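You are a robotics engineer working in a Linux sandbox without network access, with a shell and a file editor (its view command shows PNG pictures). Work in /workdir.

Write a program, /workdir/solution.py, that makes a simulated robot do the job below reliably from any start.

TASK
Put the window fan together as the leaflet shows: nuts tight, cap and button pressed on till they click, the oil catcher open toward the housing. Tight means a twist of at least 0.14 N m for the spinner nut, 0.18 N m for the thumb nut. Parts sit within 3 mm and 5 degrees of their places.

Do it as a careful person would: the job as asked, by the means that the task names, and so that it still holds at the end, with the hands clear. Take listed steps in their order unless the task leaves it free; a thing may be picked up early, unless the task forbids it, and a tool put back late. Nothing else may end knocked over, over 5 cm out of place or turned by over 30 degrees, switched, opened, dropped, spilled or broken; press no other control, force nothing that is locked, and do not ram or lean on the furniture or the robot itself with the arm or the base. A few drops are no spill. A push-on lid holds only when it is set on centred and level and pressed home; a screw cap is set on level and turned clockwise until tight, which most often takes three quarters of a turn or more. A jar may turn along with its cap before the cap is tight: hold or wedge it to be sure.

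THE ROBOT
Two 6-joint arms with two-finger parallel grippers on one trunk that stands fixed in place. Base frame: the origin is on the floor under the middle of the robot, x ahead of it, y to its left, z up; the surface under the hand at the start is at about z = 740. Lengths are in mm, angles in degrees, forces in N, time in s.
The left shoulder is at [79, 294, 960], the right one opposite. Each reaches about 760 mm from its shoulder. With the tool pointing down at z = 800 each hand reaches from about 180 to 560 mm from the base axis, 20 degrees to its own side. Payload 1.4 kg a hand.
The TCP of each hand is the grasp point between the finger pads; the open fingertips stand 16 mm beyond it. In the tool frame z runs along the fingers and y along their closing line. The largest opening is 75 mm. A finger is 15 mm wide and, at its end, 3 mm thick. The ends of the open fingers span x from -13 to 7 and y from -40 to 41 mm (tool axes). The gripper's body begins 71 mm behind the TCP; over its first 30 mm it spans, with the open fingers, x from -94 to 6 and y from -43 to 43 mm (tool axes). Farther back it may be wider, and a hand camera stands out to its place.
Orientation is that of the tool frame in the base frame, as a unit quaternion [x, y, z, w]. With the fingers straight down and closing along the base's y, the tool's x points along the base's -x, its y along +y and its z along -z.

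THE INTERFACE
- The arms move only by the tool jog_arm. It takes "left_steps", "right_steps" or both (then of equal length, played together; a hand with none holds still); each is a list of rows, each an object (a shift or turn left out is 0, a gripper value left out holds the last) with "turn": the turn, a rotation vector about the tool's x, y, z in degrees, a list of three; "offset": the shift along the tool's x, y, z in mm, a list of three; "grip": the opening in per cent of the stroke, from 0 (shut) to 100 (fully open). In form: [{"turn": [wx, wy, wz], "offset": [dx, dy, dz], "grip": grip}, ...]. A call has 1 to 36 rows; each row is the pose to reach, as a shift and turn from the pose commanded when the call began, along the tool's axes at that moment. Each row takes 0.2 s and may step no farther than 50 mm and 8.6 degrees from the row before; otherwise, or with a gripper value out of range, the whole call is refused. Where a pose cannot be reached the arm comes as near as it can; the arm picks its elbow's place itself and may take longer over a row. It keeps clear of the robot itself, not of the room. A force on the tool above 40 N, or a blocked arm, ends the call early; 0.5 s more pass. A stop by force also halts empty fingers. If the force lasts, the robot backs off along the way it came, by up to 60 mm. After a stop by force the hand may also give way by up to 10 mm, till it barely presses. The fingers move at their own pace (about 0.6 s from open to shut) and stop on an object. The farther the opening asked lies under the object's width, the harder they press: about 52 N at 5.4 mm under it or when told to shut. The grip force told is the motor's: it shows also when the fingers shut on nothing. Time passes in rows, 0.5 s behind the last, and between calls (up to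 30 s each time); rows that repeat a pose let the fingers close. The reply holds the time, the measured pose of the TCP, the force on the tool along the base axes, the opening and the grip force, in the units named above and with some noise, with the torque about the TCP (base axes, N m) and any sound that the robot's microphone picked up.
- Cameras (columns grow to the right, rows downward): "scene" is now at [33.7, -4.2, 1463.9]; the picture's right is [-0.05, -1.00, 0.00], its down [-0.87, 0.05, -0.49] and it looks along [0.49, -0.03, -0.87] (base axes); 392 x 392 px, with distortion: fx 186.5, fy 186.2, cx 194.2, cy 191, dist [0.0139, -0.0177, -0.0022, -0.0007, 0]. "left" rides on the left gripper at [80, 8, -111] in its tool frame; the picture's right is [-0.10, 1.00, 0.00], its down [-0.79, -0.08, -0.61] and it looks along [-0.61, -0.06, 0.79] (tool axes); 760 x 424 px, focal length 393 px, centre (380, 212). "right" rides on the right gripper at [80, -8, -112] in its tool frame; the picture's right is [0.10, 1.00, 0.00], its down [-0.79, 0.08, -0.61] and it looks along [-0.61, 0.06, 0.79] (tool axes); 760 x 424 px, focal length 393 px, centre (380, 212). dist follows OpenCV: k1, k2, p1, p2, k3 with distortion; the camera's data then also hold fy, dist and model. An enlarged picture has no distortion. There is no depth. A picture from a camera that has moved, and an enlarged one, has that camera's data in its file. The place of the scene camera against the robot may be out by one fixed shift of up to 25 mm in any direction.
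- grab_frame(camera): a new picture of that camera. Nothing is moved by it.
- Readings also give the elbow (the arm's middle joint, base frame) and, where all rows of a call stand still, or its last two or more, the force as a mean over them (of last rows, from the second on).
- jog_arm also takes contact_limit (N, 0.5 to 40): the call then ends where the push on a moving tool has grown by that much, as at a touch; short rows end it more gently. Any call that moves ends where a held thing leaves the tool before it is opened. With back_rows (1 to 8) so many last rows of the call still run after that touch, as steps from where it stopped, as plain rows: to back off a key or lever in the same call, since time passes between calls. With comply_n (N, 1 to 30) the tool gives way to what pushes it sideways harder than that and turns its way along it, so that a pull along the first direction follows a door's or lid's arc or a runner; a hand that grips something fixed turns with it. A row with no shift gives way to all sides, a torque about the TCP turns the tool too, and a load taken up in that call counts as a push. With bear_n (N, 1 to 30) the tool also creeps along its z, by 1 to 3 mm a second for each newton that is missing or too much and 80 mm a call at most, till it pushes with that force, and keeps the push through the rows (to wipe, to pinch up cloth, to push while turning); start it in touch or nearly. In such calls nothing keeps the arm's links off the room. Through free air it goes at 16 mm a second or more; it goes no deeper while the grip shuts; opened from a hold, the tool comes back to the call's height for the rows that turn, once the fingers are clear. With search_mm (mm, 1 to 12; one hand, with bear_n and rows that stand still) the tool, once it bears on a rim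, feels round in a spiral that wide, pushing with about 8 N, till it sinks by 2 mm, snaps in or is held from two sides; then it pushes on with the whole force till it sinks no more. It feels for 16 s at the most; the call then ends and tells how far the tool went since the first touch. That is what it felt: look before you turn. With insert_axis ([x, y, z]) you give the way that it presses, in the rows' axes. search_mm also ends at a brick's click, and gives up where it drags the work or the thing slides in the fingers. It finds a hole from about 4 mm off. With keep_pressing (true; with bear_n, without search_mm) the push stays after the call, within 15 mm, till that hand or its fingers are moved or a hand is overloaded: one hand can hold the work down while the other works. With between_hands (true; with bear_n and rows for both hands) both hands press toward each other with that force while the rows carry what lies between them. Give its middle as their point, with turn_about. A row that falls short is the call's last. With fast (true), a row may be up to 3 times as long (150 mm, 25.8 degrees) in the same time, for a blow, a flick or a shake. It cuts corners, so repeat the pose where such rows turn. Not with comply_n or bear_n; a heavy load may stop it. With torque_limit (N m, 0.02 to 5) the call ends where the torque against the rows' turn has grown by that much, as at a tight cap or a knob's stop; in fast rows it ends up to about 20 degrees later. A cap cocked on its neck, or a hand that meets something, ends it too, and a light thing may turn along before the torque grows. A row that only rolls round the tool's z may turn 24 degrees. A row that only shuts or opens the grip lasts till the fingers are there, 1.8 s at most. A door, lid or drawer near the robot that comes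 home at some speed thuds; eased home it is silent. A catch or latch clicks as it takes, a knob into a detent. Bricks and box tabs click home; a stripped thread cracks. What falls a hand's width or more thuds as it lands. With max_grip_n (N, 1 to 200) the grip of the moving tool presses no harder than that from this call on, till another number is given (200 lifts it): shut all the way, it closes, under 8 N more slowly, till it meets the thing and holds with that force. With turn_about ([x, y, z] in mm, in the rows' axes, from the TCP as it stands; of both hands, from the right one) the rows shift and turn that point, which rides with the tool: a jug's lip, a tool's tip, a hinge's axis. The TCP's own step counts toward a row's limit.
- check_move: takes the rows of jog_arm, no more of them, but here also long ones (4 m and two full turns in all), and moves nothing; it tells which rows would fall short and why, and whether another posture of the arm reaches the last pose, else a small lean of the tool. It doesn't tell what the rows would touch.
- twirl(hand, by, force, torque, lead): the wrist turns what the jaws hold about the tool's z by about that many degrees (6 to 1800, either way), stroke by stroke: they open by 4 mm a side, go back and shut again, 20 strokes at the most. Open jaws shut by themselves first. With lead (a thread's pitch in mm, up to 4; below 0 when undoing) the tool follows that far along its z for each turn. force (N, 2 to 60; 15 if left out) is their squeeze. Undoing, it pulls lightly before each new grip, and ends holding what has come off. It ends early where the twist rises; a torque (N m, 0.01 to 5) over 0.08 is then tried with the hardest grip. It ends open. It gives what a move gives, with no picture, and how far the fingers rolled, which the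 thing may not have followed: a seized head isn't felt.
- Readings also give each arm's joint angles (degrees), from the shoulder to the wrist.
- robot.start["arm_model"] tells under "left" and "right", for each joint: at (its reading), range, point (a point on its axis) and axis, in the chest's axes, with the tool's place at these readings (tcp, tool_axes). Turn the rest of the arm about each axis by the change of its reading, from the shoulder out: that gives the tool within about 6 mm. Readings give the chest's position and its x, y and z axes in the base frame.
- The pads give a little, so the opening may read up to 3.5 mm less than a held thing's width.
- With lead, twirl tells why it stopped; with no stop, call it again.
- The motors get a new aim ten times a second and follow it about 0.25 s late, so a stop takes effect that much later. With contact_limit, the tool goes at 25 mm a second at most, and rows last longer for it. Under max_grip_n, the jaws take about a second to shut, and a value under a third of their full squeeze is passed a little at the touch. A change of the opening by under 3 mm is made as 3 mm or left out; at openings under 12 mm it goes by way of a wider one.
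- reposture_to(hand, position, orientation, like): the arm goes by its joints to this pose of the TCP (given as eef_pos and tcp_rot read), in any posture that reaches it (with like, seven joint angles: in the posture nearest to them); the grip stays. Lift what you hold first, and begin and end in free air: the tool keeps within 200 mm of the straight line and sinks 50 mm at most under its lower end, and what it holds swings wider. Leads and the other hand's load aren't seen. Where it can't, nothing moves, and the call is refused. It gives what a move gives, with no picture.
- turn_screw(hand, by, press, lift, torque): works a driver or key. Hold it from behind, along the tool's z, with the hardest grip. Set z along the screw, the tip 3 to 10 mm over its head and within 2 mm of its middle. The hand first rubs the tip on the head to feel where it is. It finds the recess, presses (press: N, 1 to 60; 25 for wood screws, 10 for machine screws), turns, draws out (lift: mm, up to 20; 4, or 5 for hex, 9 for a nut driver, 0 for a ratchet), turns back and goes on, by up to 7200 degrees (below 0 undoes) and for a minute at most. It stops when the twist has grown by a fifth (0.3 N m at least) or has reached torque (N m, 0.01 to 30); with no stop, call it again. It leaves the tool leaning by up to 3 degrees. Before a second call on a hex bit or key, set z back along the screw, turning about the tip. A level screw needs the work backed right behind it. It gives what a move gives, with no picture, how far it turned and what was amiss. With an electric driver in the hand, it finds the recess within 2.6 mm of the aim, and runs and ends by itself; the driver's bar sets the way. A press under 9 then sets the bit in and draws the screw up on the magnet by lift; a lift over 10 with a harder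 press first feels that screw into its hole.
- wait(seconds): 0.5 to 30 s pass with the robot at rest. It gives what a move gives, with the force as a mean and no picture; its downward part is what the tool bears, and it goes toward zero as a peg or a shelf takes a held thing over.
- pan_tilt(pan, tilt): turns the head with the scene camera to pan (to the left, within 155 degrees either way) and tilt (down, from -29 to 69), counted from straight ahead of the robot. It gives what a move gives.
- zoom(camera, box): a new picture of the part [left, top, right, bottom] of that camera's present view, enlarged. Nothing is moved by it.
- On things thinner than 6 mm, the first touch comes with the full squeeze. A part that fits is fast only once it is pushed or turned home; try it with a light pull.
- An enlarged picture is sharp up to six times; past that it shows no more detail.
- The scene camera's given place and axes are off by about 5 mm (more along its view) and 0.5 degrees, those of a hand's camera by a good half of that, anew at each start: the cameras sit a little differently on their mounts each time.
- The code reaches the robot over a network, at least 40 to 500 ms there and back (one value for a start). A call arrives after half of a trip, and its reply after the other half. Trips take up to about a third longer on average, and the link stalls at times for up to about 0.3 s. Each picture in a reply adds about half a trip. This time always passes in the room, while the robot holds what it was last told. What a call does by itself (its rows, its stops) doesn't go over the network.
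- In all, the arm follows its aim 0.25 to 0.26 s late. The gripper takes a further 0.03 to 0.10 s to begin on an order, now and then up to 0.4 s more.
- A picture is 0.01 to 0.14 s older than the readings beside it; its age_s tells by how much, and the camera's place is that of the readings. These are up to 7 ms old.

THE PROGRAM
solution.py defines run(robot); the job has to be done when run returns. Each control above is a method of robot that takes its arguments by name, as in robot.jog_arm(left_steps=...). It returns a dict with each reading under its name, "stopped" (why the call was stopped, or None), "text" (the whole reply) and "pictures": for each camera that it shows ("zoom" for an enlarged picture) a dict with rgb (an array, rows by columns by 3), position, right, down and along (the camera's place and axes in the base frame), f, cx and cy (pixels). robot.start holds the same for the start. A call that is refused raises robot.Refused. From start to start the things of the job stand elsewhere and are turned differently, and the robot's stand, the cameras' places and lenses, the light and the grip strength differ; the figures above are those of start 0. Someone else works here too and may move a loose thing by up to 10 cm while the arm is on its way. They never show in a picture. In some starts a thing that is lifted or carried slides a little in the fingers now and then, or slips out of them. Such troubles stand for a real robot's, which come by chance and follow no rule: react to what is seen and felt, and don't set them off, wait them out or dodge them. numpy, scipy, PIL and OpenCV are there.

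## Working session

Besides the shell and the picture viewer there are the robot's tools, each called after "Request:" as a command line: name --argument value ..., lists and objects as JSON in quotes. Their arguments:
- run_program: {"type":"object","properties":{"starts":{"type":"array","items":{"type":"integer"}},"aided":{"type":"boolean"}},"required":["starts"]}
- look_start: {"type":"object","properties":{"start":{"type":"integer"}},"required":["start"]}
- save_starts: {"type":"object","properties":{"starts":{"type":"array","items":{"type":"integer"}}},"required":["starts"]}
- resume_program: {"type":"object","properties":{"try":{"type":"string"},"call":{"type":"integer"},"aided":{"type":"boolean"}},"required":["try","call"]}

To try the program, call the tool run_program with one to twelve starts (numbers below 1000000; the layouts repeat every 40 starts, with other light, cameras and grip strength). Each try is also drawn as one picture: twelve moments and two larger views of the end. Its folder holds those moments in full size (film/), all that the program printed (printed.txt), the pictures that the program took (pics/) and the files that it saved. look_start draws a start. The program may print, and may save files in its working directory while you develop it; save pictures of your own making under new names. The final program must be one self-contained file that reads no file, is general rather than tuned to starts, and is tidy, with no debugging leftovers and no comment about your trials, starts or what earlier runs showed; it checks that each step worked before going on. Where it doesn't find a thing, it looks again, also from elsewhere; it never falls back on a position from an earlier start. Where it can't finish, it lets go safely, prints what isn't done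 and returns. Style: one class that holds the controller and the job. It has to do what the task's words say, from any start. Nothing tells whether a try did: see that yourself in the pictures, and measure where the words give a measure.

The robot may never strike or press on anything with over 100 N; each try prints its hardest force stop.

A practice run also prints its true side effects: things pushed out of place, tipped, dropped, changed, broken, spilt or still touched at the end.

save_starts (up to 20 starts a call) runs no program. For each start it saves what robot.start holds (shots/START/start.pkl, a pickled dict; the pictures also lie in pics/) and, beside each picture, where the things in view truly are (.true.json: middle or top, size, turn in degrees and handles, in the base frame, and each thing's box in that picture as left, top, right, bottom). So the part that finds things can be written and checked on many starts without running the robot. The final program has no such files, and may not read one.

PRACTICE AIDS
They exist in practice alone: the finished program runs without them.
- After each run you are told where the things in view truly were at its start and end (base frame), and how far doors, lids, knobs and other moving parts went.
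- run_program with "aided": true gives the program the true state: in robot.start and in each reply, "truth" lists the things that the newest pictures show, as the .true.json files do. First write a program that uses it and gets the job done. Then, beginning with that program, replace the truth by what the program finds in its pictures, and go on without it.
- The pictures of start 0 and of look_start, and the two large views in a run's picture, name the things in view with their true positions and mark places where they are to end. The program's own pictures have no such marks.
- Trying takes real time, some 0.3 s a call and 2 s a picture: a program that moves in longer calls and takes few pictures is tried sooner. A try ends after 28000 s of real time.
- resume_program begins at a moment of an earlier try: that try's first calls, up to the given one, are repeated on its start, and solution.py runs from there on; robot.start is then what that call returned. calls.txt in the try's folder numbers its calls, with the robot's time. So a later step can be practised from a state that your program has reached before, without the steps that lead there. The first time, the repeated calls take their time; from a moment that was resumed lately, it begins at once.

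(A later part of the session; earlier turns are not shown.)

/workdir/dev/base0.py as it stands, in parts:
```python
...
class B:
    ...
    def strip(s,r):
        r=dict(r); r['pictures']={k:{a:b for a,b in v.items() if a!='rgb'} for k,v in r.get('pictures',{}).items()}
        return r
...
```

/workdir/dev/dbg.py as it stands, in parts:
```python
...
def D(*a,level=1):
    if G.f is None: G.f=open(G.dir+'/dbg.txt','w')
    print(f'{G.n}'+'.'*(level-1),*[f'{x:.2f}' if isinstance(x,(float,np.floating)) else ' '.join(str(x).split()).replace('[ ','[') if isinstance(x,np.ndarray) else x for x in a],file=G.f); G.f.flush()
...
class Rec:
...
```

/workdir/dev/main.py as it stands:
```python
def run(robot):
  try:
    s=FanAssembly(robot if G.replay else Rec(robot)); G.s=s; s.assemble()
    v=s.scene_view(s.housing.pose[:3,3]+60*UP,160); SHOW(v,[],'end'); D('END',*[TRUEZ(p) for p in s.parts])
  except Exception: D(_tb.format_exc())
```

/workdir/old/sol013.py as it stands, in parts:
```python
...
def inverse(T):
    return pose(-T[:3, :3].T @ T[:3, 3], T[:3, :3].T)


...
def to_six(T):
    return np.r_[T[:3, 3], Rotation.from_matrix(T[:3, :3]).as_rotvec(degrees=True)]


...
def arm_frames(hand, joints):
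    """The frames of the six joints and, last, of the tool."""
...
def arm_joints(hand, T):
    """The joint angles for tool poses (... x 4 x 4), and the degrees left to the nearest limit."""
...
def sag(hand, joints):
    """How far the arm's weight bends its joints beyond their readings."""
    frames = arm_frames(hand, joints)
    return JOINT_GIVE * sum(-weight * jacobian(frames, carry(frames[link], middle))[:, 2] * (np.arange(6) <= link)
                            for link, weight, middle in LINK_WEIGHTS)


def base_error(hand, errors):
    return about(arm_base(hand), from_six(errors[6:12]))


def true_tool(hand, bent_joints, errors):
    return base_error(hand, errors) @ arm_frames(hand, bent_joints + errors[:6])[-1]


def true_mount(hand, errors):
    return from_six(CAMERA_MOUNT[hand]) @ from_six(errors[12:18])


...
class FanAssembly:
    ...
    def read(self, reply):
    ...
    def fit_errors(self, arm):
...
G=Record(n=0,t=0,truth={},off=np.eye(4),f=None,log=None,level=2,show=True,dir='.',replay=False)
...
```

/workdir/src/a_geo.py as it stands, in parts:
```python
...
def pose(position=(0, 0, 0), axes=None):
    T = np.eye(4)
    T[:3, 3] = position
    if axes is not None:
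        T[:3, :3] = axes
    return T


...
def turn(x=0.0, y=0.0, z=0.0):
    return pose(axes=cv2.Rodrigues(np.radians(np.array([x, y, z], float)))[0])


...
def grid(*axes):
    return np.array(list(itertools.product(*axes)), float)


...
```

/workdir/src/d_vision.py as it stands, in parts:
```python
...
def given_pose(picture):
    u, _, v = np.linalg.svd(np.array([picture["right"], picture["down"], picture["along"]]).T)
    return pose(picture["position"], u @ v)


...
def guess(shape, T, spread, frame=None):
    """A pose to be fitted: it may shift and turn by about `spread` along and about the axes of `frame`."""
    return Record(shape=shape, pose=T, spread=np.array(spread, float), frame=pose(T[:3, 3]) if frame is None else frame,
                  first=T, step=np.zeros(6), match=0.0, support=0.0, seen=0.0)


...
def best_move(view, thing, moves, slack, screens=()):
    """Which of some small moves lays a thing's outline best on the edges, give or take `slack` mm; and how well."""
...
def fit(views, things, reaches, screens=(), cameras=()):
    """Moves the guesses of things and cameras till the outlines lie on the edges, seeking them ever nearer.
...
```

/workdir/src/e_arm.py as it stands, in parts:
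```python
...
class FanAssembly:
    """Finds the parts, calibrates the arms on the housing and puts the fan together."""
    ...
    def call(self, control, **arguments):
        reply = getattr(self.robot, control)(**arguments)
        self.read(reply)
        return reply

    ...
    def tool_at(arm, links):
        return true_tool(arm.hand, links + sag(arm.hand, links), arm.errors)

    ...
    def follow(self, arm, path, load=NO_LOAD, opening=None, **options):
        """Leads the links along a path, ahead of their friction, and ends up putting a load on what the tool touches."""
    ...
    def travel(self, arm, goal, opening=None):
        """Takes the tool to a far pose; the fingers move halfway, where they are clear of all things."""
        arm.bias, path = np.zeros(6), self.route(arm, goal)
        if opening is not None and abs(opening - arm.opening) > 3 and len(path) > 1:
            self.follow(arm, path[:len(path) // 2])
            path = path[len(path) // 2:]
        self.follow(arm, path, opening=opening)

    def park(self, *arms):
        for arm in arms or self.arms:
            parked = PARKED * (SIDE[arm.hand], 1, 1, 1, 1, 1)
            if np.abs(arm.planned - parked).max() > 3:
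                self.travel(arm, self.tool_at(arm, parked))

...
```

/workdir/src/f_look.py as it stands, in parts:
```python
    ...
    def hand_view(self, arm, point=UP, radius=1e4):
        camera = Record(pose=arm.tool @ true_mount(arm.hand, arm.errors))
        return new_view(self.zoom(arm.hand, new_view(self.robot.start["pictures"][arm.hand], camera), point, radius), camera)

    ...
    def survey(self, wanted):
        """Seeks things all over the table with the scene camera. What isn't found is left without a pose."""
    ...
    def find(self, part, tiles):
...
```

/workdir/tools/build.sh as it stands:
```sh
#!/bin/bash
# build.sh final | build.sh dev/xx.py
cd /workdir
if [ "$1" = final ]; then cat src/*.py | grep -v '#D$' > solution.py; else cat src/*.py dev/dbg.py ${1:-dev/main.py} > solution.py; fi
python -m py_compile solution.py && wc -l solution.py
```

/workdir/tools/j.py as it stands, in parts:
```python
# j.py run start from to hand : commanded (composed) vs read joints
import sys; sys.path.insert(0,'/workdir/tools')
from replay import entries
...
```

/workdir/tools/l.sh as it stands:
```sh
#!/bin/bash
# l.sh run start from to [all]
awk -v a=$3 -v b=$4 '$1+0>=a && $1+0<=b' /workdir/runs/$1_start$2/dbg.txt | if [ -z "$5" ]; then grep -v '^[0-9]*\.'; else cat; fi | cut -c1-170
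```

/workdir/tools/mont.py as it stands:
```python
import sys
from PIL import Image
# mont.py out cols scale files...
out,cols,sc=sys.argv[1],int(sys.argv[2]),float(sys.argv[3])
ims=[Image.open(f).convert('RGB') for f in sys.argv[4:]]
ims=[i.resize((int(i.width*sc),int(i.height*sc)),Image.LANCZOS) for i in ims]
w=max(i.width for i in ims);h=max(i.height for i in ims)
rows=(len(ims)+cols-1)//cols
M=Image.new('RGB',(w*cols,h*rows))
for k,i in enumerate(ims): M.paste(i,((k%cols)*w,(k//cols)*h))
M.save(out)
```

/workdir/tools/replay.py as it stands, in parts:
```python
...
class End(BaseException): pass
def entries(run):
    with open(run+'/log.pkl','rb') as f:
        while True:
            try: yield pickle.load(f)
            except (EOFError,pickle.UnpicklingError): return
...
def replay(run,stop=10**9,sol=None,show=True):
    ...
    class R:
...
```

View /workdir/tmp/m.png

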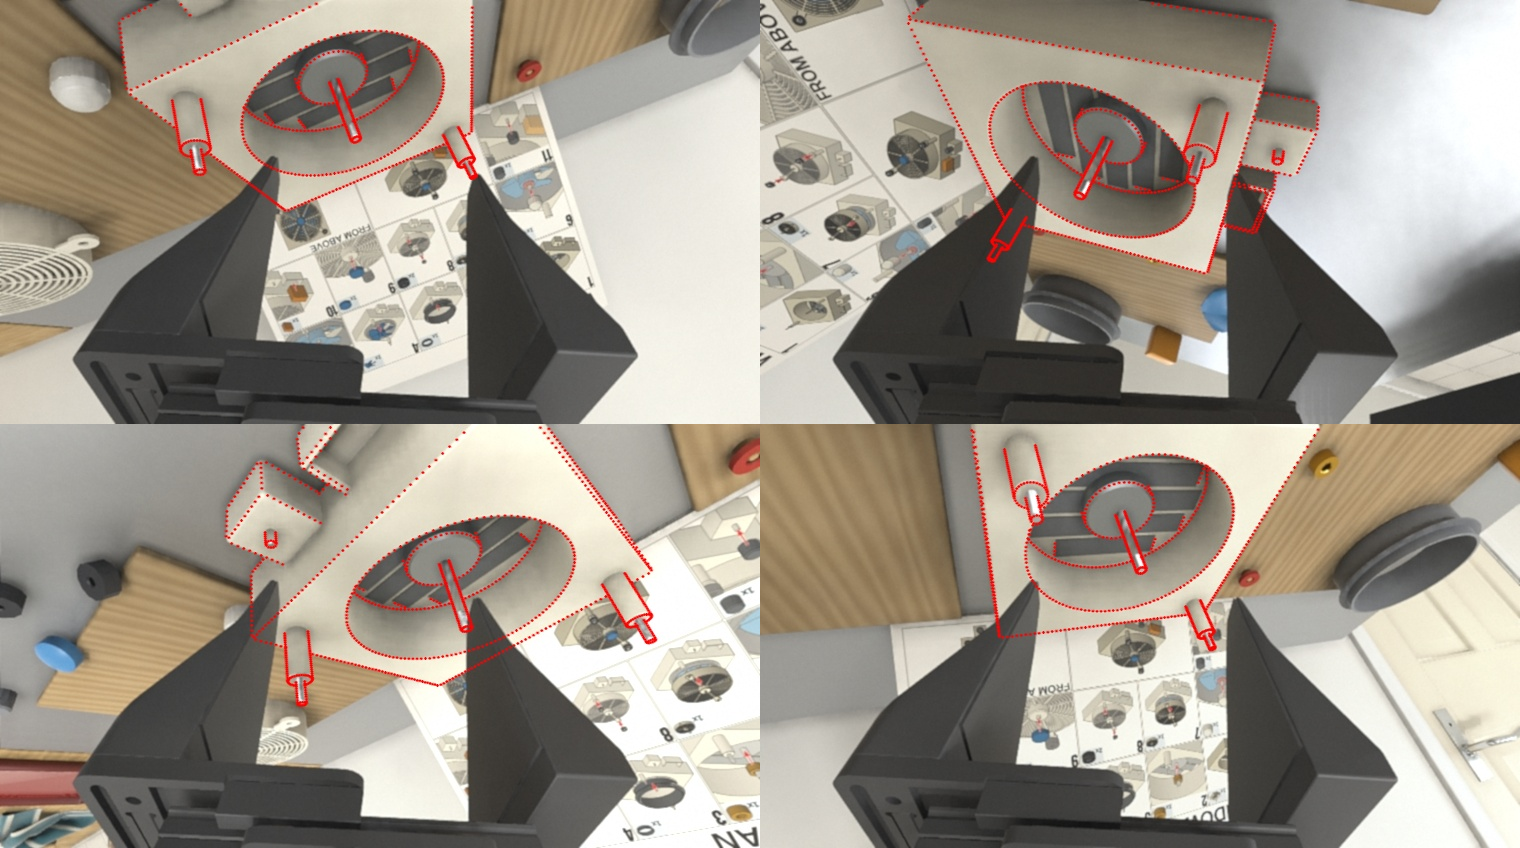

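```bash
cd /workdir && cat > tmp/a.py <<'EOF'
import sys,pickle; sys.path.insert(0,'/workdir/tools')
from replay import *
g=replay('/workdir/runs/013_start2',136,'/workdir/old/sol013.py',False); globals().update(g)
s=G.s; arm=s.arms[1]
S=list(arm.sightings); pickle.dump((S,arm.errors,arm.mount,arm.first),open('/workdir/tmp/S2.pkl','wb'))
arm.sightings=[S[k] for k in [0,3,4,5,6]]
for _ in range(4): s.fit_errors(arm)
print(open('/workdir/tmp/rp/dbg.txt').read().split('\n')[-2])
m=true_mount(arm.hand,arm.errors)
for q in S:
    T=q.truly@inverse(q.seen)@inverse(m); links=q.bent-sag('right',q.bent); R=arm_frames('right',links)[-1]; M=true_tool('right',q.bent,arm.errors)
    print(links.round(),'obs',T[:3,3]-R[:3,3],np.linalg.norm(T[:3,3]-R[:3,3]).round(1),to_six(T@inverse(R))[3:],'model',M[:3,3]-R[:3,3],to_six(M@inverse(R))[3:],'dq',arm_joints('right',inverse(base_error('right',arm.errors))@T)[0]-q.bent-arm.errors[:6])
EOF
time python tmp/a.py
```

```text
replay ends at 137 jog_arm jog_arm
137.   errors [0.29 0.25 0.09 -6.65 1.45 -2.56 -29.88 0.11 3.09 -0.4 -1.07 0.01 1.58 -1.7 -3.61 0.01 -0.03 -0.09] chi 0.51
[38. 34. 75. 44.  8. 59.] obs [-10.13  11.59  11.19] 19.0 [ 0.83 -6.51  1.75] model [-10.46  11.62  10.54] [ 0.78 -6.58  1.83] dq [-0.05  0.06 -0.25  0.22 -0.05  0.08]
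[ 26.  44.  61.  57. -11. -59.] obs [-13.73   3.41  -1.3 ] 14.2 [-1.1  -5.84  2.07] model [-3.8   8.91 10.31] [ 0.13 -7.41  2.17] dq [ 0.12 -0.84  3.53 -0.77  0.52  0.08]
[43. 66. 22. 85. 19. 96.] obs [-24.12   1.46 -10.93] 26.5 [-0.11 -4.01  2.55] model [-10.28  15.26   4.68] [ 1.46 -5.7   2.46] dq [-0.02 -8.53 19.65 -8.85  0.02 -0.1 ]
[ 31.  25.  97.  22.  -3. -22.] obs [-8.5   8.66 16.36] 20.4 [ 0.07 -7.1   1.47] model [-8.08  8.1  16.01] [ 0.07 -7.21  1.43] dq [ 0.07  0.02 -0.17  0.25 -0.02  0.05]
[ 26.  42.  61.  57. -13.  24.] obs [-6.5   6.86  5.35] 10.9 [ 0.07 -7.61  2.02] model [-6.11  7.55  5.66] [ 0.11 -7.5   2.05] dq [-0.02 -0.29  0.57 -0.35  0.09 -0.02]
[ 49.  39.  62.  66.  19. -86.] obs [-13.2   18.47  10.19] 24.9 [ 1.76 -5.72  2.34] model [-13.31  18.15  10.23] [ 1.81 -5.63  2.26] dq [ 0.04  0.02  0.03 -0.09  0.09 -0.07]
[ 60.  45.  64.  67.  36. 103.] obs [-16.39  18.97   3.27] 25.3 [ 2.29 -4.49  2.25] model [-16.41  18.96   3.63] [ 2.33 -4.48  2.22] dq [ 0.01  0.04  0.02 -0.05  0.03 -0.03]
[ 23.  52.  56.  66. -40. -93.] obs [-9.88  3.77 -0.08] 10.6 [ 0.36 -8.16  1.89] model [-4.1   8.36  4.5 ] [ 0.75 -8.38  2.07] dq [-0.12 -1.72  4.05 -2.    0.28  0.03]
real	0m33.177s
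user	0m33.592s
sys	0m0.447s
```

```bash
cd /workdir && grep errors runs/013_start1/dbg.txt | tail -1; cat > dev/e7.py <<'EOF'
def run(robot):
  try:
    s=FanAssembly(Rec(robot)); G.s=s
    s.call("pan_tilt", pan=0, tilt=60)
    picture = s.call("grab_frame", camera="scene")["pictures"]["scene"]
    s.scene = guess(None, given_pose(picture), (0.01, 0.01, 15, 0.6, 0.6, 0.01)); s.park(); s.survey([])
    arm=s.arms[1]; arm.errors=np.array([0.29,0.25,0.09,-6.65,1.45,-2.56,-29.88,0.11,3.09,-0.4,-1.07,0.01,1.58,-1.7,-3.61,0.01,-0.03,-0.09])
    Q=dict(a=[38,34,75,44,8,59],s=[42.4,75,19,81,19.5,-85],b=[26,44,61,57,-11,-59],t=[20.4,68,19,87,-26,87],c=[43,66,22,85,19,96],e=[26,42,61,57,-13,24],g=[60,45,64,67,36,103],h=[23,52,56,66,-40,-93])
    def look(tag):
        view, screens = s.hand_view(arm), s.screens(s.housing)[:2]; best=None
        for d in ((0,0,0),(12,8,12)):
            housing, eye = guess(s.housing.shape, pose(d)@s.housing.pose, [1] * 6), view.camera.pose
            span = np.linspace(-1, 1, 25) * 4
            moves = np.array([eye @ turn(*angles) @ inverse(eye) for angles in grid(span, span, span[6:19:3])])
            housing = guess(housing.shape, best_move(view, housing, moves, 2, screens)[0] @ housing.pose, (15, 15, 15, 4, 4, 4))
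            fit([view], [housing], (12, 9, 6, 4, 2, 1.5), screens)
            if best is None or housing.match>best.match: best=housing
        D(tag,arm.links.round(),best.match,(best.pose[:3,3]-s.housing.pose[:3,3]).round(1),to_six(best.pose@inverse(s.housing.pose))[3:].round(1),'d',(arm.joints-arm_joints('right',arm.aim)[0]).round(1))
    for k in 'abebsbbetcaghehcb':
        try: s.travel(arm,s.tool_at(arm,np.array(Q[k],float)))
        except RuntimeError as e: D(e)
        look(k)
        if k in 'ch': s.call('wait',seconds=2); look(' w')
  except Exception: D(_tb.format_exc())
EOF
tools/build.sh dev/e7.py
```

```text
123.   errors [0.29 -0.01 -0.16 2.78 1.01 -1.15 5.04 -0.43 -3.72 0.45 -0.86 0.01 -2.25 0.41 -1.15 0.04 -0.15 -0.05] chi 0.60
1828 solution.py
```

Request:
run_program --starts '[2]' --aided true

```text
start 2: the program ran to its end; ended at 130 s after 66 calls; force stops 0; side effects: none; picture: runs/014_start2/film.png
truly, at the start (base frame, mm): window fan housing middle [550.0, 39.0, 799.0], turned -87.0 degrees; brass spacer middle [518.0, 224.0, 756.0], turned -169.0 degrees; grease ring middle [638.0, 456.0, 776.0], turned -172.0 degrees; fan wheel middle [376.0, 306.0, 762.0], turned 110.0 degrees; red washer middle [674.0, 235.0, 760.0], turned -90.0 degrees; fan guard middle [618.0, -357.0, 780.0], turned 133.0 degrees; oil catcher middle [476.0, 481.0, 775.0], turned -20.0 degrees; spinner nut middle [493.0, -117.0, 763.0], turned -136.0 degrees; thumb nut middle [390.0, -125.0, 752.0], turned -80.0 degrees; thumb nut middle [345.0, -186.0, 748.0], turned -69.0 degrees; guard cap middle [392.0, -243.0, 754.0], turned 69.0 degrees; speed button middle [370.0, -368.0, 750.0], turned 129.0 degrees; red lacquer tray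 middle [434.0, -685.0, 749.0], turned -90.0 degrees; fan guard board middle [564.0, -230.0, 745.0], turned -90.0 degrees; fan wheel board middle [564.0, 340.0, 751.0], turned -90.0 degrees
truly, at the end (base frame, mm): window fan housing middle [550.0, 39.0, 799.0], turned -87.0 degrees; brass spacer middle [518.0, 224.0, 756.0], turned -169.0 degrees; grease ring middle [638.0, 456.0, 776.0], turned -172.0 degrees; fan wheel middle [376.0, 306.0, 762.0], turned 110.0 degrees; red washer middle [674.0, 235.0, 760.0], turned -90.0 degrees; fan guard middle [618.0, -357.0, 780.0], turned 133.0 degrees; oil catcher middle [476.0, 481.0, 775.0], turned -20.0 degrees; spinner nut middle [493.0, -117.0, 763.0], turned -136.0 degrees; thumb nut middle [390.0, -125.0, 752.0], turned -80.0 degrees; thumb nut middle [345.0, -186.0, 748.0], turned -69.0 degrees; guard cap middle [392.0, -243.0, 754.0], turned 69.0 degrees; speed button middle [370.0, -368.0, 750.0], turned 129.0 degrees; fan guard board middle [564.0, -230.0, 745.0], turned -90.0 degrees; leaflet middle [825.0, 55.0, 873.0], turned -90.0 degrees; fan wheel board middle [564.0, 340.0, 751.0], turned -90.0 degrees
```

```bash
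cd /workdir && ls runs | tail -1; cat runs/014_start2/dbg.txt | cut -c1-170
```

```text
014_start2
13.   spot housing [593. 41.5] match 0.65 colour 0.72
13.   spot housing [932. 100.] match 0.47 colour 0.42
13. found housing 0.30 [535.3 36.5 804.5] tilt 0 dir 128 yaw -87.9 | err [-14.7 -2.5 5.5] tilt 0 yaw -87.0
17 scene [0.74 0.79] [0. -0. 18.44 0.09 -0. -0. ] 0.90 [546.7 39.2 804.5] tilt 0 dir -126 yaw -87.1 | err [0. 0. 5.5] tilt 0 yaw -87.0
20 a [38. 34. 75. 44. 8. 59.] 0.80 [0.8 -4. -0.7] [0. -0. 0.1] d [-0.2 -0.9 0.9 0.6 -0.7 -0.3]
23 b [26. 44. 62. 57. -11. -59.] 0.84 [0.4 -2.8 0. ] [0.1 0.3 0.2] d [0.2 -1. 1. -0.7 0.4 0.4]
25 e [26. 42. 61. 57. -13. 24.] 0.86 [-0. -2.6 -0.8] [0.2 0.1 0.2] d [0.1 0.9 0.4 -0.1 0.2 -0.5]
27 b [26. 43. 61. 57. -11. -59.] 0.84 [1. -3.5 -0.4] [0. 0.2 0.1] d [0.1 -1.2 0.8 -0.4 -0.3 0.5]
29 s [42. 72. 22. 78. 19. -85.] 0.82 [8.4 2.9 2.1] [0.1 0. 0.2] d [-0.3 -3.3 3.3 -2.6 -0.5 -0.1]
31 b [26. 44. 63. 57. -11. -59.] 0.84 [28.4 13. 33.6] [2.3 -3.8 0.3] d [0.1 0.6 1.8 0.4 0.3 -0.2]
33 b [26. 44. 62. 57. -11. -59.] 0.84 [0.7 -2.2 0. ] [0.2 0.2 0.1] d [0. 0.8 0.4 0.6 0.2 -0.4]
35 e [26. 42. 62. 56. -13. 24.] 0.84 [-0.2 -2.9 -0.1] [0.1 0.1 0.1] d [-0. 0.8 0.5 -0.2 0.3 -0.3]
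37 t [20. 70. 18. 89. -26. 87.] 0.31 [-14.3 -0.3 -4.9] [0.6 4.1 2.1] d [0.2 1.5 -0.4 1.5 0.5 -0.3]
39 c [43. 66. 22. 85. 19. 96.] 0.83 [7.8 1.6 2. ] [-0.2 -0. -0. ] d [-0.2 0.5 -0.3 0.8 -0.6 -0.4]
41  w [43. 65. 23. 85. 19. 96.] 0.80 [8.5 2.2 2.9] [-0.1 -0.2 0.1] d [-0.2 -0.1 0.7 0. -0.7 -0.6]
43 a [38. 34. 75. 44. 8. 59.] 0.82 [0.8 -3.6 -0.9] [-0. -0. 0.2] d [0.2 1. -0.5 0.3 0.6 0.3]
45 g [60. 44. 65. 66. 36. 103.] 0.84 [0.6 -4. 0.6] [-0. -0.1 0. ] d [-0.4 -1.3 1.4 -1.3 -0.7 -0.8]
48 h [23. 50. 58. 66. -40. -93.] 0.82 [-0.8 0.1 -2. ] [0.4 0.7 0.3] d [-0. -1.2 1.3 0.5 0.2 -0.2]
50  w [23. 50. 58. 66. -40. -93.] 0.83 [-0.7 0.5 -1.8] [0.5 0.6 0.4] d [-0. -1.3 1.4 0.4 0.3 -0.3]
53 e [26. 42. 61. 57. -13. 24.] 0.86 [0.2 -3.2 -0.2] [0.2 0.1 0.1] d [-0.2 0.9 -0.1 0.3 -0.4 -0.5]
56 h [23. 52. 56. 66. -40. -93.] 0.81 [-0.1 -1.2 -1.4] [0.5 0.6 0.2] d [0.1 -0.9 -0.7 0.7 0.4 0.2]
58  w [23. 52. 56. 66. -40. -93.] 0.81 [-0.1 -1. -1.2] [0.4 0.5 0.3] d [0. -0.9 -0.6 0.6 0.3 0.1]
61 c [43. 66. 23. 85. 19. 96.] 0.85 [10.3 4.7 8.1] [0.5 -0.6 0.1] d [-0.3 -0.6 1.2 -0.8 -0.6 -0.5]
63  w [43. 66. 24. 84. 19. 96.] 0.83 [7.1 1.4 2.1] [-0.2 -0.1 0.1] d [-0.2 -0.9 2.7 -1.3 -0.5 -0.5]
66 b [26. 45. 61. 57. -11. -59.] 0.82 [0. -2.8 -1. ] [0.1 0.3 0.3] d [0.2 1.4 -0.9 0.8 0.5 0.4]
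```

```bash
cd /workdir; tools/l.sh 013 2 225 330 | grep -v -E 'lower|jiggle|found' | cut -c1-200 | head -50
```

```text
230  seat using 0.91 134 [0.2 -1.4 0.6 -0.1] part 0.95 [-0.6 -0.2 1.1 -0.1 0.1 0. ]
230  gap [-0.3 -1. 1.9] 0.11 T[-1,-1,0]/0/173
230 DONE fan wheel T[-1,-1,0]/0/173 t 442.40
230 plan red washer 8.08 direct 8.08 pick 2.79 place 2.31 True
230   way left [0. 0. 9.] 30 [-6. 70. 45. 32. 2. 5.] [-31. 33. 101. 13. 3. 6.]
234 inspect red washer 0.34 NONE
234 TROUBLE it isn't where it was
247 watch 0.94 [451.2 49.5 804.5] tilt 0 dir -155 yaw -86.0 | err [-0.4 0.2 5.5] tilt 0 yaw -86.0
247 plan red washer 8.08 direct 8.08 pick 2.79 place 2.31 True
247   way left [0. 0. 9.] 30 [-6. 70. 45. 32. 2. 5.] [-31. 33. 101. 13. 3. 6.]
250 inspect red washer 0.94 [675.4 231.6 760.6] tilt 0 dir -82 yaw 0.0 | err [3.9 0.2 0.6] tilt 0 yaw -90.0
256  gripped 24.20 [1.4 -0.3 3.3 -0.1 0. 0.2]
258 held red washer 0.94 [-0.9 -0.14 0.63 0.23 -0.01 -0.14] 24.20
259 watch 0.93 [451.3 49.6 804.5] tilt 0 dir -155 yaw -86.0 | err [-0.2 0.3 5.5] tilt 0 yaw -86.0
262  seat using 0.77 319 [-0.2 0.5 0.2 -0. ] part 0.94 [0.2 0. -0.4 -0. -0.2 -0. ]
265  seat using 0.77 311 [-0.2 0.1 0.1 0. ] part 0.96 [0.1 -0. -0.1 -0.1 0.4 0.1]
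287  seat using 0.75 299 [-0. -0.6 0.3 -0.1] part 0.96 [0.3 -0. -0.1 -0. 0.1 0. ]
312  seat using 0.77 302 [-0.5 -1. -0.2 -0.2] part 0.96 [0. -0. -0. -0. -0. 0.]
326  seat using 0.78 310 [-0.3 -0.5 -0.3 -0.1] part 0.96 [-0. 0. 0. 0. 0.1 -0. ]
```

```bash
cd /workdir && for s in 0 1 2 5 7 8 15; do echo "== $s"; grep -A1 'sight left' runs/013_start$s/dbg.txt | grep errors | tail -1 | cut -c1-75; grep -A1 'sight right' runs/013_start$s/dbg.txt | grep errors | tail -1 | cut -c1-75; grep -E 'out of reach|blocked' runs/013_start$s/dbg.txt | cut -c1-210 | head -3; done
```

```text
== 0
153.   errors [-0.86 -0.46 0.19 1.26 -0.86 -1.94 6.37 -3.92 -1.89 0.48 -0.5
143.   errors [-0.15 -0.48 0.47 -1.44 1.19 -1.76 -9.29 -2.42 0.49 -0.23 -0.
== 1
123.   errors [0.29 -0.01 -0.16 2.78 1.01 -1.15 5.04 -0.43 -3.72 0.45 -0.86
113.   errors [0.22 -0.19 -0.21 -0.01 0.71 -3.16 -6.63 0.1 0.17 -0.26 -0.31
196 TEXT ['left hand out of reach, approached as far as the arm can: row 18 (row 18: joint 4 at its end (1 is at the shoulder); short by 3.0 mm and 5.0 degrees)']
== 2
143.   errors [0.2 -0.29 -0.49 4.28 0.42 -1.94 13.14 -2.5 -4.94 0.48 -0.38 
134.   errors [0.46 2.15 -1.63 -6.94 1.89 -2.26 -35.9 -5.7 11.28 -0.39 -0.6
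471 TEXT ['stopped in row 9 (left hand): the arm was blocked; the commanded pose is now the measured one']
697 TEXT ['stopped in row 6 (right hand): the arm was blocked; the commanded pose is now the measured one']
== 5
132.   errors [0.61 -0.02 -0.45 -1.56 2.99 2.85 -17.55 7.62 0.37 0.3 -0.42 
123.   errors [0.54 0.15 -0.56 -0.65 1.79 -0.1 -15.04 5.97 1.26 -0.28 -0.3 
270 TEXT ['stopped in row 4 (left hand): the arm was blocked (hand on something outside); the commanded pose is now the measured one']
275 TEXT ['stopped in row 19 (left hand): the arm was blocked; the commanded pose is now the measured one']
== 7
99.   errors [-0.46 -0.47 0.22 0.48 -1.18 1.28 18.13 -13.14 -0.09 0.37 -0.4
86.   errors [-0.82 -0.04 -0.17 1.92 -2.56 -0.53 21.72 -12.88 -0.3 -0.49 -0
== 8
139.   errors [-0.29 -0.38 0.06 -1.11 -0.09 2.1 3.09 6.3 1.37 0.53 -0.38 -0
129.   errors [-0.51 -0.21 -0.82 -2.88 -1.59 -2.71 -9.43 5.87 1. -0.43 -0.1
== 15
130.   errors [-0.27 -0.36 -0.27 0.61 0.03 -3.53 -4.3 -4.42 -1.44 0.43 -0.4
120.   errors [0.09 -0.06 -0.21 -1.74 -0.43 -1.94 -13.11 -9.23 1.39 -0.37 -
```

```bash
cd /workdir && python tools/j.py 013 2 231 234 left | cut -c1-170; python tools/j.py 013 2 248 257 left | cut -c1-170; tools/l.sh 013 2 265 287 | head -24; tools/l.sh 013 2 455 500 | grep -v -E 'jiggle' | head -30; python tools/j.py 013 5 266 276 left | cut -c1-170
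```

```text
231 jog 24 449.4 cmd [-5.5 31.5 65.7 49.9 2.6 5.8] d [-0.3 -1. 0.5 -0.8 -0.3 -0.5] ja [30.5, 0.0, 66.3, 49.0] F [0.3, 0.3, -0.6] cam [ 435.1 279.5 1042.2]
232 jog 13 452.9 cmd [-6.3 63.7 27.4 59.5 2. 5. ] d [ 0.1 -1.5 1.6 -1.3 0.2 0.2] ja [62.3, 0.0, 29.0, 58.2] F [-5.2, 1.1, -0.4] cam [518.9 267.6 963.7]
233 jog 12 455.8 cmd [-6.4 66.6 40.9 37.5 1.8 4.9] d [ 0.1 2.4 -1.9 2. 0.2 0.2] ja [69.0, 0.0, 39.1, 39.4] F [6.1, -0.7, 0.5] cam [542.6 263.9 860.5]
234 zoom left None [(array([542.6, 264.2, 860.1]), 0.015)]
248 jog 17 479.8 cmd [26.6 28.4 65.6 59.7 1.5 3. ] d [ 0.1 -0.9 0.8 0.6 -0.4 -0.6] ja [27.4, 0.0, 66.4, 60.2] F [-2.6, -0.7, -0.8] cam [ 354.2 461.3 1067.7]
249 jog 17 483.8 cmd [-6.4 68.1 39.7 37.8 2.6 5.7] d [ 0.1 -1.2 1.1 -0.4 -0.4 -0.6] ja [66.8, 0.0, 40.9, 37.4] F [-4.9, 1.2, -1.1] cam [546.5 263.4 870.2]
250 zoom left None [(array([546.4, 263.4, 870.2]), 0.036)]
251 jog 6 486.1 cmd [-6.5 71.2 38.1 36.3 1.6 5.6] d [ 0.2 -1. 0.7 -0.1 0.3 -0.5] ja [70.2, 0.0, 38.7, 36.3] F [-3.5, 0.1, 0.8] cam [551.3 262.6 850.4]
252 jog 3 487.3 cmd [-6.5 71.3 38.2 36.6 1.6 5.8] d [ 0.2 -0.9 0.5 -0.4 0.5 -0.6] ja [70.4, 0.0, 38.6, 36.2] F [0.1, 1.0, -0.2] cam [551.5 262.7 849.3]
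253 jog 3 488.4 cmd [-6.5 71.2 38.3 36.9 1.5 5.9] d [ 0.1 -0.5 -0.4 0.2 0.3 -0.5] ja [70.6, 0.0, 38.2, 36.9] F [-0.7, 0.3, 0.1] cam [550.7 262.7 850.4]
254 jog 6 490.2 cmd [-6.5 72.1 41. 33.9 1.5 5.8] d [ 0.1 -0.7 -0.7 1.2 0.3 -0.5] ja [71.2, 0.0, 40.6, 34.9] F [-0.9, 0.2, -0.3] cam [546.9 263. 834.5]
255 jog 3 491.4 cmd [-6.5 72. 41.3 33.2 1.5 5.8] d [ 0.1 -0.6 -0.6 0.9 0.3 -0.4] ja [71.5, 0.0, 40.5, 34.3] F [-0.4, 0.8, 0.4] cam [548.7 262.7 832.3]
256 jog 3 492.6 cmd [-6.5 71.8 41.4 33.1 1.6 5.8] d [ 0. -0.2 -0.7 0.5 0.2 -0.4] ja [71.5, 0.0, 40.9, 33.5] F [-1.2, 1.0, 2.4] cam [549.5 262.8 830.2]
257 jog 8 494.7 cmd [-6.3 69.3 37.4 38.5 1.6 5.9] d [-0. 1. 0.6 -0.6 0.2 -0.4] ja [70.2, 0.0, 38.1, 37.8] F [-0.2, 0.2, -0.3] cam [549. 263.9 853.8]
265  seat using 0.77 311 [-0.2 0.1 0.1 0. ] part 0.96 [0.1 -0. -0.1 -0.1 0.4 0.1]
267   lower 17.98 17.69 [-0.7 -0.1 17.7 0.1 0.2 -0. ] T[0,1,18]/0/-115
268   lower 12.98 12.07 [-0.4 0.1 12.1 0.1 0.2 -0. ] T[0,1,13]/0/-115
269   lower 0.98 2.89 [0.7 0.1 2.9 0.1 -0. -0. ] T[1,0,4]/0/-115
270   lower -1.80 2.50 [0.6 0.1 2.5 0. 0. 0. ] T[1,0,4]/0/-115
271   lower -3.80 1.93 [0.6 0.1 1.9 0. -0.1 0. ] T[1,0,4]/0/-115
273   jiggle 2.24 [0.6 0. 2.2 0. -0.1 0. ] T[1,0,4]/0/-115
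275   jiggle 2.46 [0.7 -0. 2.5 -0. -0.4 0. ] T[1,0,4]/1/-115
277   jiggle 2.55 [0.7 -0.3 2.6 -0.1 -0.5 -0. ] T[1,0,4]/1/-115
279   jiggle 2.76 [0.8 -0.4 2.8 -0.1 -0.5 -0.1] T[0,1,4]/1/-115
281   jiggle 2.94 [1.4 -0.4 2.9 -0.1 -0.6 -0.1] T[0,1,4]/1/-115
283   jiggle 2.52 [1. -0.7 2.5 -0.2 -0.6 -0.2] T[0,0,4]/1/-115
287  seat using 0.75 299 [-0. -0.6 0.3 -0.1] part 0.96 [0.3 -0. -0.1 -0. 0.1 0. ]
455   lower 17.01 19.10 [-1.1 -0.6 19.1 -0.2 -0.2 -0.1] T[-4,1,19]/1/-113
456   lower 12.01 17.95 [2. -0.7 17.9 -0.2 -0.9 -0. ] T[-1,-1,19]/2/-113
457   lower 7.01 11.08 [1.9 -0.1 11.1 -0.1 -0.6 0.1] T[-1,1,12]/1/-112
458   lower -1.80 3.43 [2.2 -0. 3.4 -0.1 -0.8 0.1] T[-1,0,4]/1/-112
459   lower -3.80 3.13 [2.5 0. 3.1 -0. -0.8 0. ] T[0,0,4]/2/-112
461 TEXT ['stopped in row 3 (left hand): the force on the tool passed its limit at 40 N (the readings are from after the stop); the commanded pose is now the measured one
462 TROUBLE the arm was stopped on its way
471 TEXT ['stopped in row 9 (left hand): the arm was blocked; the commanded pose is now the measured one']
472 plan red washer 8.99 direct 8.99 pick 2.74 place 2.31 True
472   way left [0. 0. 9.] 35 [-6. 67. 52. 25. 2. 5.] [-28. 32. 104. 9. 16. 25.]
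475 inspect red washer 0.96 [673.2 232. 761.5] tilt 0 dir -93 yaw 0.2 | err [2.7 0.7 0.5] tilt 0 yaw -86.0
481  gripped 24.00 [-0.6 0.2 0.8 0. -0.3 0.1]
483 held red washer 0.96 [1.88 -0.12 0.45 -0.11 0.4 0.06] 24.00
484 watch 0.93 [451.6 49.1 804.5] tilt 0 dir -155 yaw -86.0 | err [-1. 0.8 5.5] tilt 0 yaw -86.0
487  seat using 0.80 245 [-0.1 0. 0. -0.1] part 0.97 [0.1 -0. -0.1 -0. 0.1 0. ]
490  seat using 0.85 240 [-0.4 -0. 0.3 -0. ] part 0.98 [0.1 0. -0.1 0. -0. -0. ]
492   lower 17.90 17.53 [-0.9 -0.3 17.5 0.1 0.1 -0.1] T[-1,1,18]/0/-132
493   lower 12.90 12.49 [-0.2 -0. 12.5 0.2 -0.1 -0.1] T[-1,1,13]/0/-132
494   lower 0.90 1.10 [0. -0. 1.1 0.1 0.2 -0.1] T[-1,1,2]/0/-132
499  seat using 0.84 227 [-0.1 -0. 0.9 -0. ] part 0.97 [0.2 -0.4 -1.1 -0.4 0.1 0. ]
499  gap [-0.2 -0.2 -0.3] 0.33 T[-1,1,0]/0/-132
499 DONE red washer T[-1,1,0]/0/-132 t 894.90
499 plan spinner nut 8.52 direct 8.52 pick 1.53 place 2.97 True
499   way right [0. 0. 11.] 30 [23. 46. 95. 17. 4. 14.] [36. 57. 56. 46. -16. -22.]
266 jog 6 550.9 cmd [-24.1 82. 28.6 26.8 -5.9 -5.4] d [-0.2 -2. 1.5 -0.4 0.4 -0.1] ja [80.2, 0.0, 29.8, 26.5] F [0.0, -0.1, 1.3] cam [542.9 83.8 799.1]
267 jog 3 552.1 cmd [-24.1 82.8 27.8 27.7 -5.9 -6. ] d [-0.2 -1.6 0.7 -1. 0.3 0.2] ja [81.0, 0.0, 28.8, 26.5] F [0.6, -1.3, 3.4] cam [543.9 82.3 795.7]
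268 jog 8 554.3 cmd [-24. 79.9 25.4 31.7 -5.8 -5.9] d [-0.2 2.1 -0.8 -0.1 0.3 0.2] ja [81.8, 0.0, 25.0, 31.4] F [0.6, -0.4, -1.4] cam [540.3 84.3 805.9]
269 jog 7 556.4 cmd [-24. 83.1 18.6 41.8 -5.9 -5.1] d [-0.1 0.1 -3.9 0.9 0.4 -0.1] ja [82.4, 0.0, 16.4, 41.8] F [-1.2, 1.2, 1.4] cam [534. 89.6 839. ]
270 jog 4 558.3 cmd [-24.3 79.3 26.9 30. -5.8 -6.1] d [ 0. -2.4 -3. 0.7 0.1 0.5] ja [86.8, 0.0, 3.5, 41.1] F [-0.5, -0.3, 1.0] cam [555.2 77. 854.6]
271 rep 0 559.4 cmd [-24.3 76.9 23.9 30.7 -5.6 -5.7] d [ 0. 2.7 -3.4 3.6 0. -0.1] ja [86.5, 0.0, 6.4, 41.5] F [2.0, -1.5, 0.2] cam [549.2 79.8 845.1]
272 jog 3 560.7 cmd [-24.3 76.9 23.9 30.7 -5.5 -5.6] d [ 0. 8.7 -10.2 8.7 -0. -0.1] ja [85.8, 0.0, 13.4, 39.5] F [1.5, -0.1, 0.3] cam [539.9 84. 820.7]
273 jog 5 562.3 cmd [-24.1 79.4 18.6 45.2 -5.4 -5.9] d [-0. 6.6 -4.8 4.2 -0.1 0.2] ja [86.0, 0.0, 13.8, 49.4] F [-0.7, -0.7, 0.4] cam [511.7 98.5 822.1]
274 jog 19 566.8 cmd [19.4 32.1 56.9 64.3 -2.3 -2.4] d [ -0.6 24.9 -36.6 16.2 -0.8 -0.2] ja [63.4, 0.0, 7.2, 87.3] F [7.7, 1.8, 3.5] cam [ 437.4 433.9 1050.5]
275 jog 19 571.7 cmd [ 60.4 -12.6 92.4 82.5 0.4 0.4] d [-10.5 53.7 -69.4 -2.7 -1.8 -2.6] ja [50.2, 0.0, 4.5, 89.3] F [0.0, -0.1, -1.2] cam [ 290.4 580.7 1143. ]
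276 rep 0 572.8 cmd [49.9 41.1 23. 79.7 -1.4 -2.2] d [ 0.1 1.2 -1.9 1. 0.1 -0. ] ja [49.8, 0.0, 5.7, 88.6] F [0.2, 0.6, 0.2] cam [ 291.1 581.8 1141.6]
```

```bash
cd /workdir && python tools/mont.py tmp/m.png 2 0.8 runs/013_start2/o0234_inspect.jpg runs/013_start2/o0250_inspect.jpg runs/013_start2/o0265_seat1.jpg runs/013_start2/o0287_seat0.jpg
```

```text
(no output)
```

View /workdir/tmp/m.png

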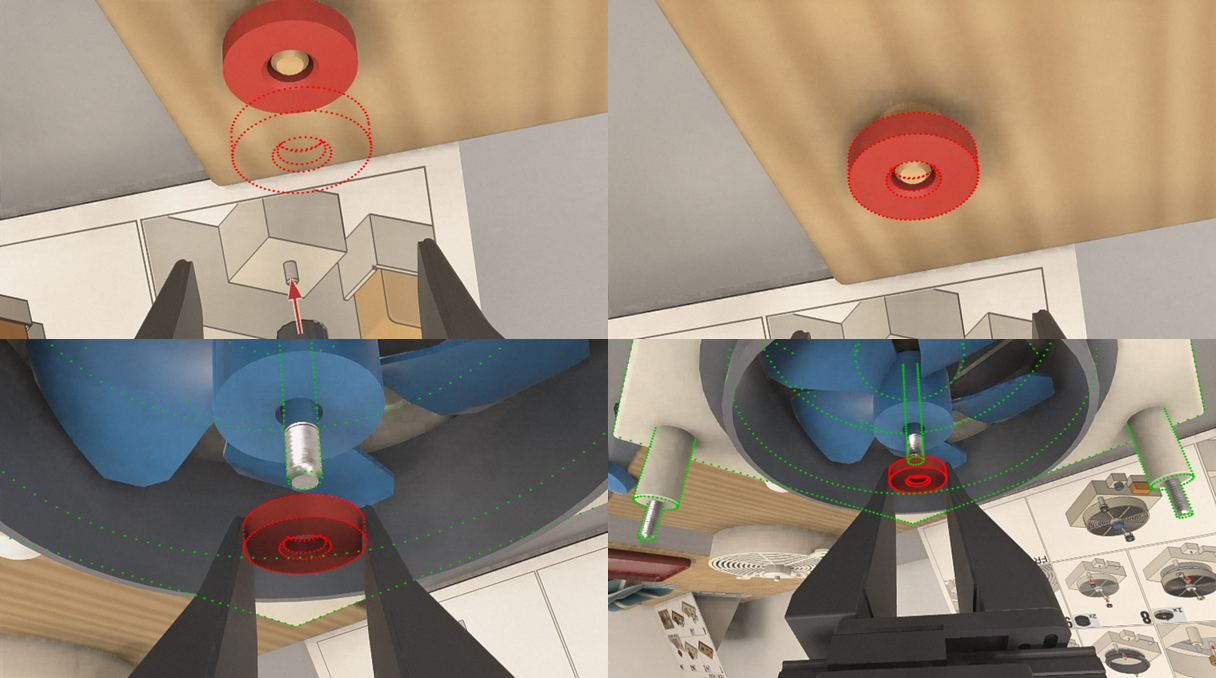

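```bash
cd /workdir && cat > tmp/a.py <<'EOF'
import sys,re; sys.path.insert(0,'/workdir/tools')
from replay import entries
import numpy as np
out=[]
for run in ['013_start%d'%s for s in (0,1,2,5,7,8,15)]+['014_start2']:
    L={}
    for l in open(f'/workdir/runs/{run}/dbg.txt'):
        m=re.match(r'(\d+)\.? +(inspect|sight|seat|[a-t] \[)',l)
        if m: L.setdefault(int(m[1]),l.strip())
    q={}; last=None
    for n,(name,kw,r) in enumerate(entries(f'/workdir/runs/{run}')):
        if isinstance(r,str): continue
        if 'left_eef_pos' in r:
            new={h:np.array(r[h+'_joint angles']) for h in('left','right')}
            for h in new:
                if h+'_steps' in kw: last=(h,len(kw[h+'_steps']),q[h],new[h])
            q=new
        if n in L and last:
            h,rows,a,b=last; last=None
            if a[3]<48 and np.abs(a-b).max()>8:
                l=L[n]; l=l.split('| err')[-1][:18] if 'inspect' in l and 'err' in l else l[l.find('match'):] if 'sight' in l else l[:48] if 'seat' in l or 'NONE' in l else l[l.find(']'):][:40]
                out.append((a[3],f'{run[9:]} {n} {h[0]} j3 {a[3]:.0f}->{b[3]:.0f} j4 {a[4]:.0f}->{b[4]:.0f} {l}'))
for _,l in sorted(out)[:60]: print(l)
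EOF
python tmp/a.py
```

```text
2 46 r j3 17->22 j4 89->85 match 0.83 498.25 [-15.97 16.32 19.57 2.58 0.98 0.54]
2 39 r j3 18->23 j4 89->85 ] 0.83 [7.8 1.6 2. ] [-0.2 -0. -0. ] d [
2 41 r j3 19->61 j4 81->57 match 0.84 433.76 [-9.16 13.6 17.03 1.32 1.29 0.08]
5 291 l j3 19->45 j4 41->21 291 inspect red washer 0.52 NONE
5 32 l j3 20->82 j4 74->24 match 0.93 387.14 [0.42 -0.95 -0.81 -0.09 0.04 -0.01]
2 31 r j3 22->63 j4 78->57 ] 0.84 [28.4 13. 33.6] [2.3 -3.8 0.3] d 
2 43 r j3 22->75 j4 85->44 ] 0.82 [0.8 -3.6 -0.9] [-0. -0. 0.2] d [
0 437 r j3 23->53 j4 89->77 437  seat using 0.68 6 [0.6 0.2 0. -0.1] part 0.
1 202 l j3 23->28 j4 78->78  [6.6 1.4 1. ] til
5 309 l j3 24->60 j4 39->4  [ 0.4 -1.5 -0.8] 
1 295 l j3 28->36 j4 38->30 295 inspect red washer 0.49 NONE
15 506 r j3 28->39 j4 34->23  [ 0.5 -0.1 0.1] t
7 204 l j3 28->32 j4 76->32  [ 1. -1.1 0.2] ti
15 41 r j3 28->96 j4 81->29 match 0.91 460.01 [-0.97 0.36 -0.3 0.05 0.09 0.3 ]
2 234 l j3 29->39 j4 58->39 234 inspect red washer 0.34 NONE
8 40 r j3 30->85 j4 67->24 match 0.87 536.28 [-0.22 0.45 -1.17 -0.04 0.03 -0.02]
8 31 l j3 30->42 j4 49->54 match 0.87 459.88 [-0.27 0.45 -0.37 0.03 0.05 0.02]
2 61 r j3 30->23 j4 85->84 ] 0.85 [10.3 4.7 8.1] [0.5 -0.6 0.1] d [
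1 335 l j3 31->43 j4 31->28 335 inspect red washer 0.46 NONE
7 27 l j3 31->96 j4 67->27 match 0.89 460.99 [-1.33 -0. 0.46 -0.27 0.06 -0. ]
1 373 l j3 32->70 j4 30->-3 373 inspect red washer 0.55 NONE
15 491 r j3 32->35 j4 58->25  [0.7 1.4 0.1] til
5 608 r j3 32->62 j4 62->37 608  seat using 0.91 19 [-1.1 -1. -0. 0. ] guard
0 278 l j3 33->81 j4 37->22 278  seat using 0.74 286 [-0.1 0.1 -0. 0. ] part
2 664 r j3 34->42 j4 62->56 664 inspect fan guard 0.50 NONE
5 216 r j3 34->68 j4 84->68 216  seat using 0.87 212 [-0.1 0. -0.3 -0.1] par
2 703 r j3 35->49 j4 64->52 703 inspect fan guard 0.34 NONE
8 44 r j3 36->32 j4 65->67 match 0.90 513.93 [0.41 0.41 0.81 0.04 0.05 -0.04]
0 41 r j3 37->98 j4 76->26 match 0.90 449.41 [-0.91 1.5 -0.33 0.1 0.05 0.17]
2 475 l j3 37->48 j4 44->31  [2.7 0.7 0.5] til
8 192 l j3 37->41 j4 24->20  [ 3. -0.4 0.3] ti
8 208 l j3 37->43 j4 24->16  [4.2 1.5 1.2] til
5 770 r j3 37->38 j4 72->74  [ 2.6 -3. 3.4] ti
0 27 l j3 38->91 j4 69->26 match 0.92 471.98 [0.3 1.52 1.07 0.25 0.35 0.16]
2 44 r j3 38->17 j4 73->89 match 0.45 407.81 [10.79 -34.03 -22.56 -3.99 -2.09 0.73]
2 262 l j3 38->97 j4 38->20 262  seat using 0.77 319 [-0.2 0.5 0.2 -0. ] par
8 223 l j3 38->43 j4 23->19  [ 2.8 -0.2 1. ] t
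5 42 r j3 38->38 j4 73->80 match 0.92 526.31 [-3.75 0.22 1.98 0.15 0.11 0.21]
1 31 l j3 39->43 j4 53->50 match 0.82 348.88 [1.07 -0.87 0.78 -0.27 -0.01 -0.28]
1 315 l j3 39->67 j4 28->2 315 inspect red washer 0.53 NONE
15 191 l j3 39->46 j4 43->37  [ 0.9 -0.3 1.8] t
7 216 l j3 40->84 j4 28->38 216  seat using 0.85 201 [-0.2 -0.6 0.4 0.1] par
5 545 r j3 41->42 j4 68->51  [ 1.7 -0.8 -0.6] 
5 605 r j3 41->32 j4 55->62 605  seat using 0.97 30 [-0.1 0.6 -0.1 0.2] guar
0 427 r j3 42->43 j4 73->73  [-1.1 -2.2 -0.1] 
15 146 r j3 43->65 j4 84->69 146  seat using 0.79 466 [-0.8 0.6 -0.7 0.1] par
15 25 l j3 43->66 j4 42->36 match 0.93 470.87 [1.28 -0.32 0.07 -0.02 -0.15 -0.11]
5 553 r j3 44->82 j4 49->46 553  seat using 0.00 0 [0. -0. 0. 0.] part 0.76 
1 41 r j3 44->60 j4 83->71 match 0.91 397.30 [-0.36 -0.66 -2.35 -0.28 0.04 0.07]
2 66 r j3 44->61 j4 69->57 ] 0.82 [0. -2.8 -1. ] [0.1 0.3 0.3] d [0
2 134 r j3 45->56 j4 78->66 match 0.88 447.43 [-3.67 4.7 3.15 0.11 0.41 0.25]
0 266 l j3 45->35 j4 40->37  [ 3.2 -1. 2. ] ti
1 138 l j3 46->31 j4 60->56 138  seat using 0.46 509 [3. -6.6 2.6 -0.3] part
15 235 r j3 46->85 j4 64->39 235  seat using 0.87 82 [-0.9 1.4 -0.5 -0.1] par
2 39 r j3 46->19 j4 63->81 match 0.43 394.94 [9.49 -5.69 -13.3 -1.15 -0.19 -1.7 ]
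0 509 l j3 47->58 j4 53->43 509  seat using 0.97 81 [0.9 0.5 -0.5 -0.5] guar
2 48 r j3 47->58 j4 78->66 ] 0.82 [-0.8 0.1 -2. ] [0.4 0.7 0.3] d [
7 144 l j3 48->78 j4 85->65 144  seat using 0.73 141 [0.8 0. -0.2 0.3] part 
```

```bash
cd /workdir && python - <<'EOF'
s=open('dev/e7.py').read()
a=s.index("    for k in 'abe"); b=s.index("  except Exception")
s=s[:a]+'''    b=np.array(Q['b'],float)
    for j3 in (22,30,40):
        q=np.array([42.4,75-(j3-19)/2,j3,70-(j3-19)/2,19.5,-85])
        s.travel(arm,s.tool_at(arm,b)); s.follow(arm,np.linspace(b,q,14)); look(f'at{j3}')
        s.follow(arm,np.linspace(q,b,14)); look('fast'); look('again'); s.follow(arm,[b]); look('still')
        if j3==40: break
        s.follow(arm,np.linspace(b,q,14)); s.follow(arm,np.r_[np.linspace(q,b,12),[b]*10]); look('dwell')
        s.follow(arm,np.linspace(b,q,14))
        for p in np.array_split(np.linspace(q,b,12),4): s.follow(arm,p); look('cut')
'''+s[b:]
open('dev/e7.py','w').write(s)
EOF
tools/build.sh dev/e7.py
```

```text
1832 solution.py
```

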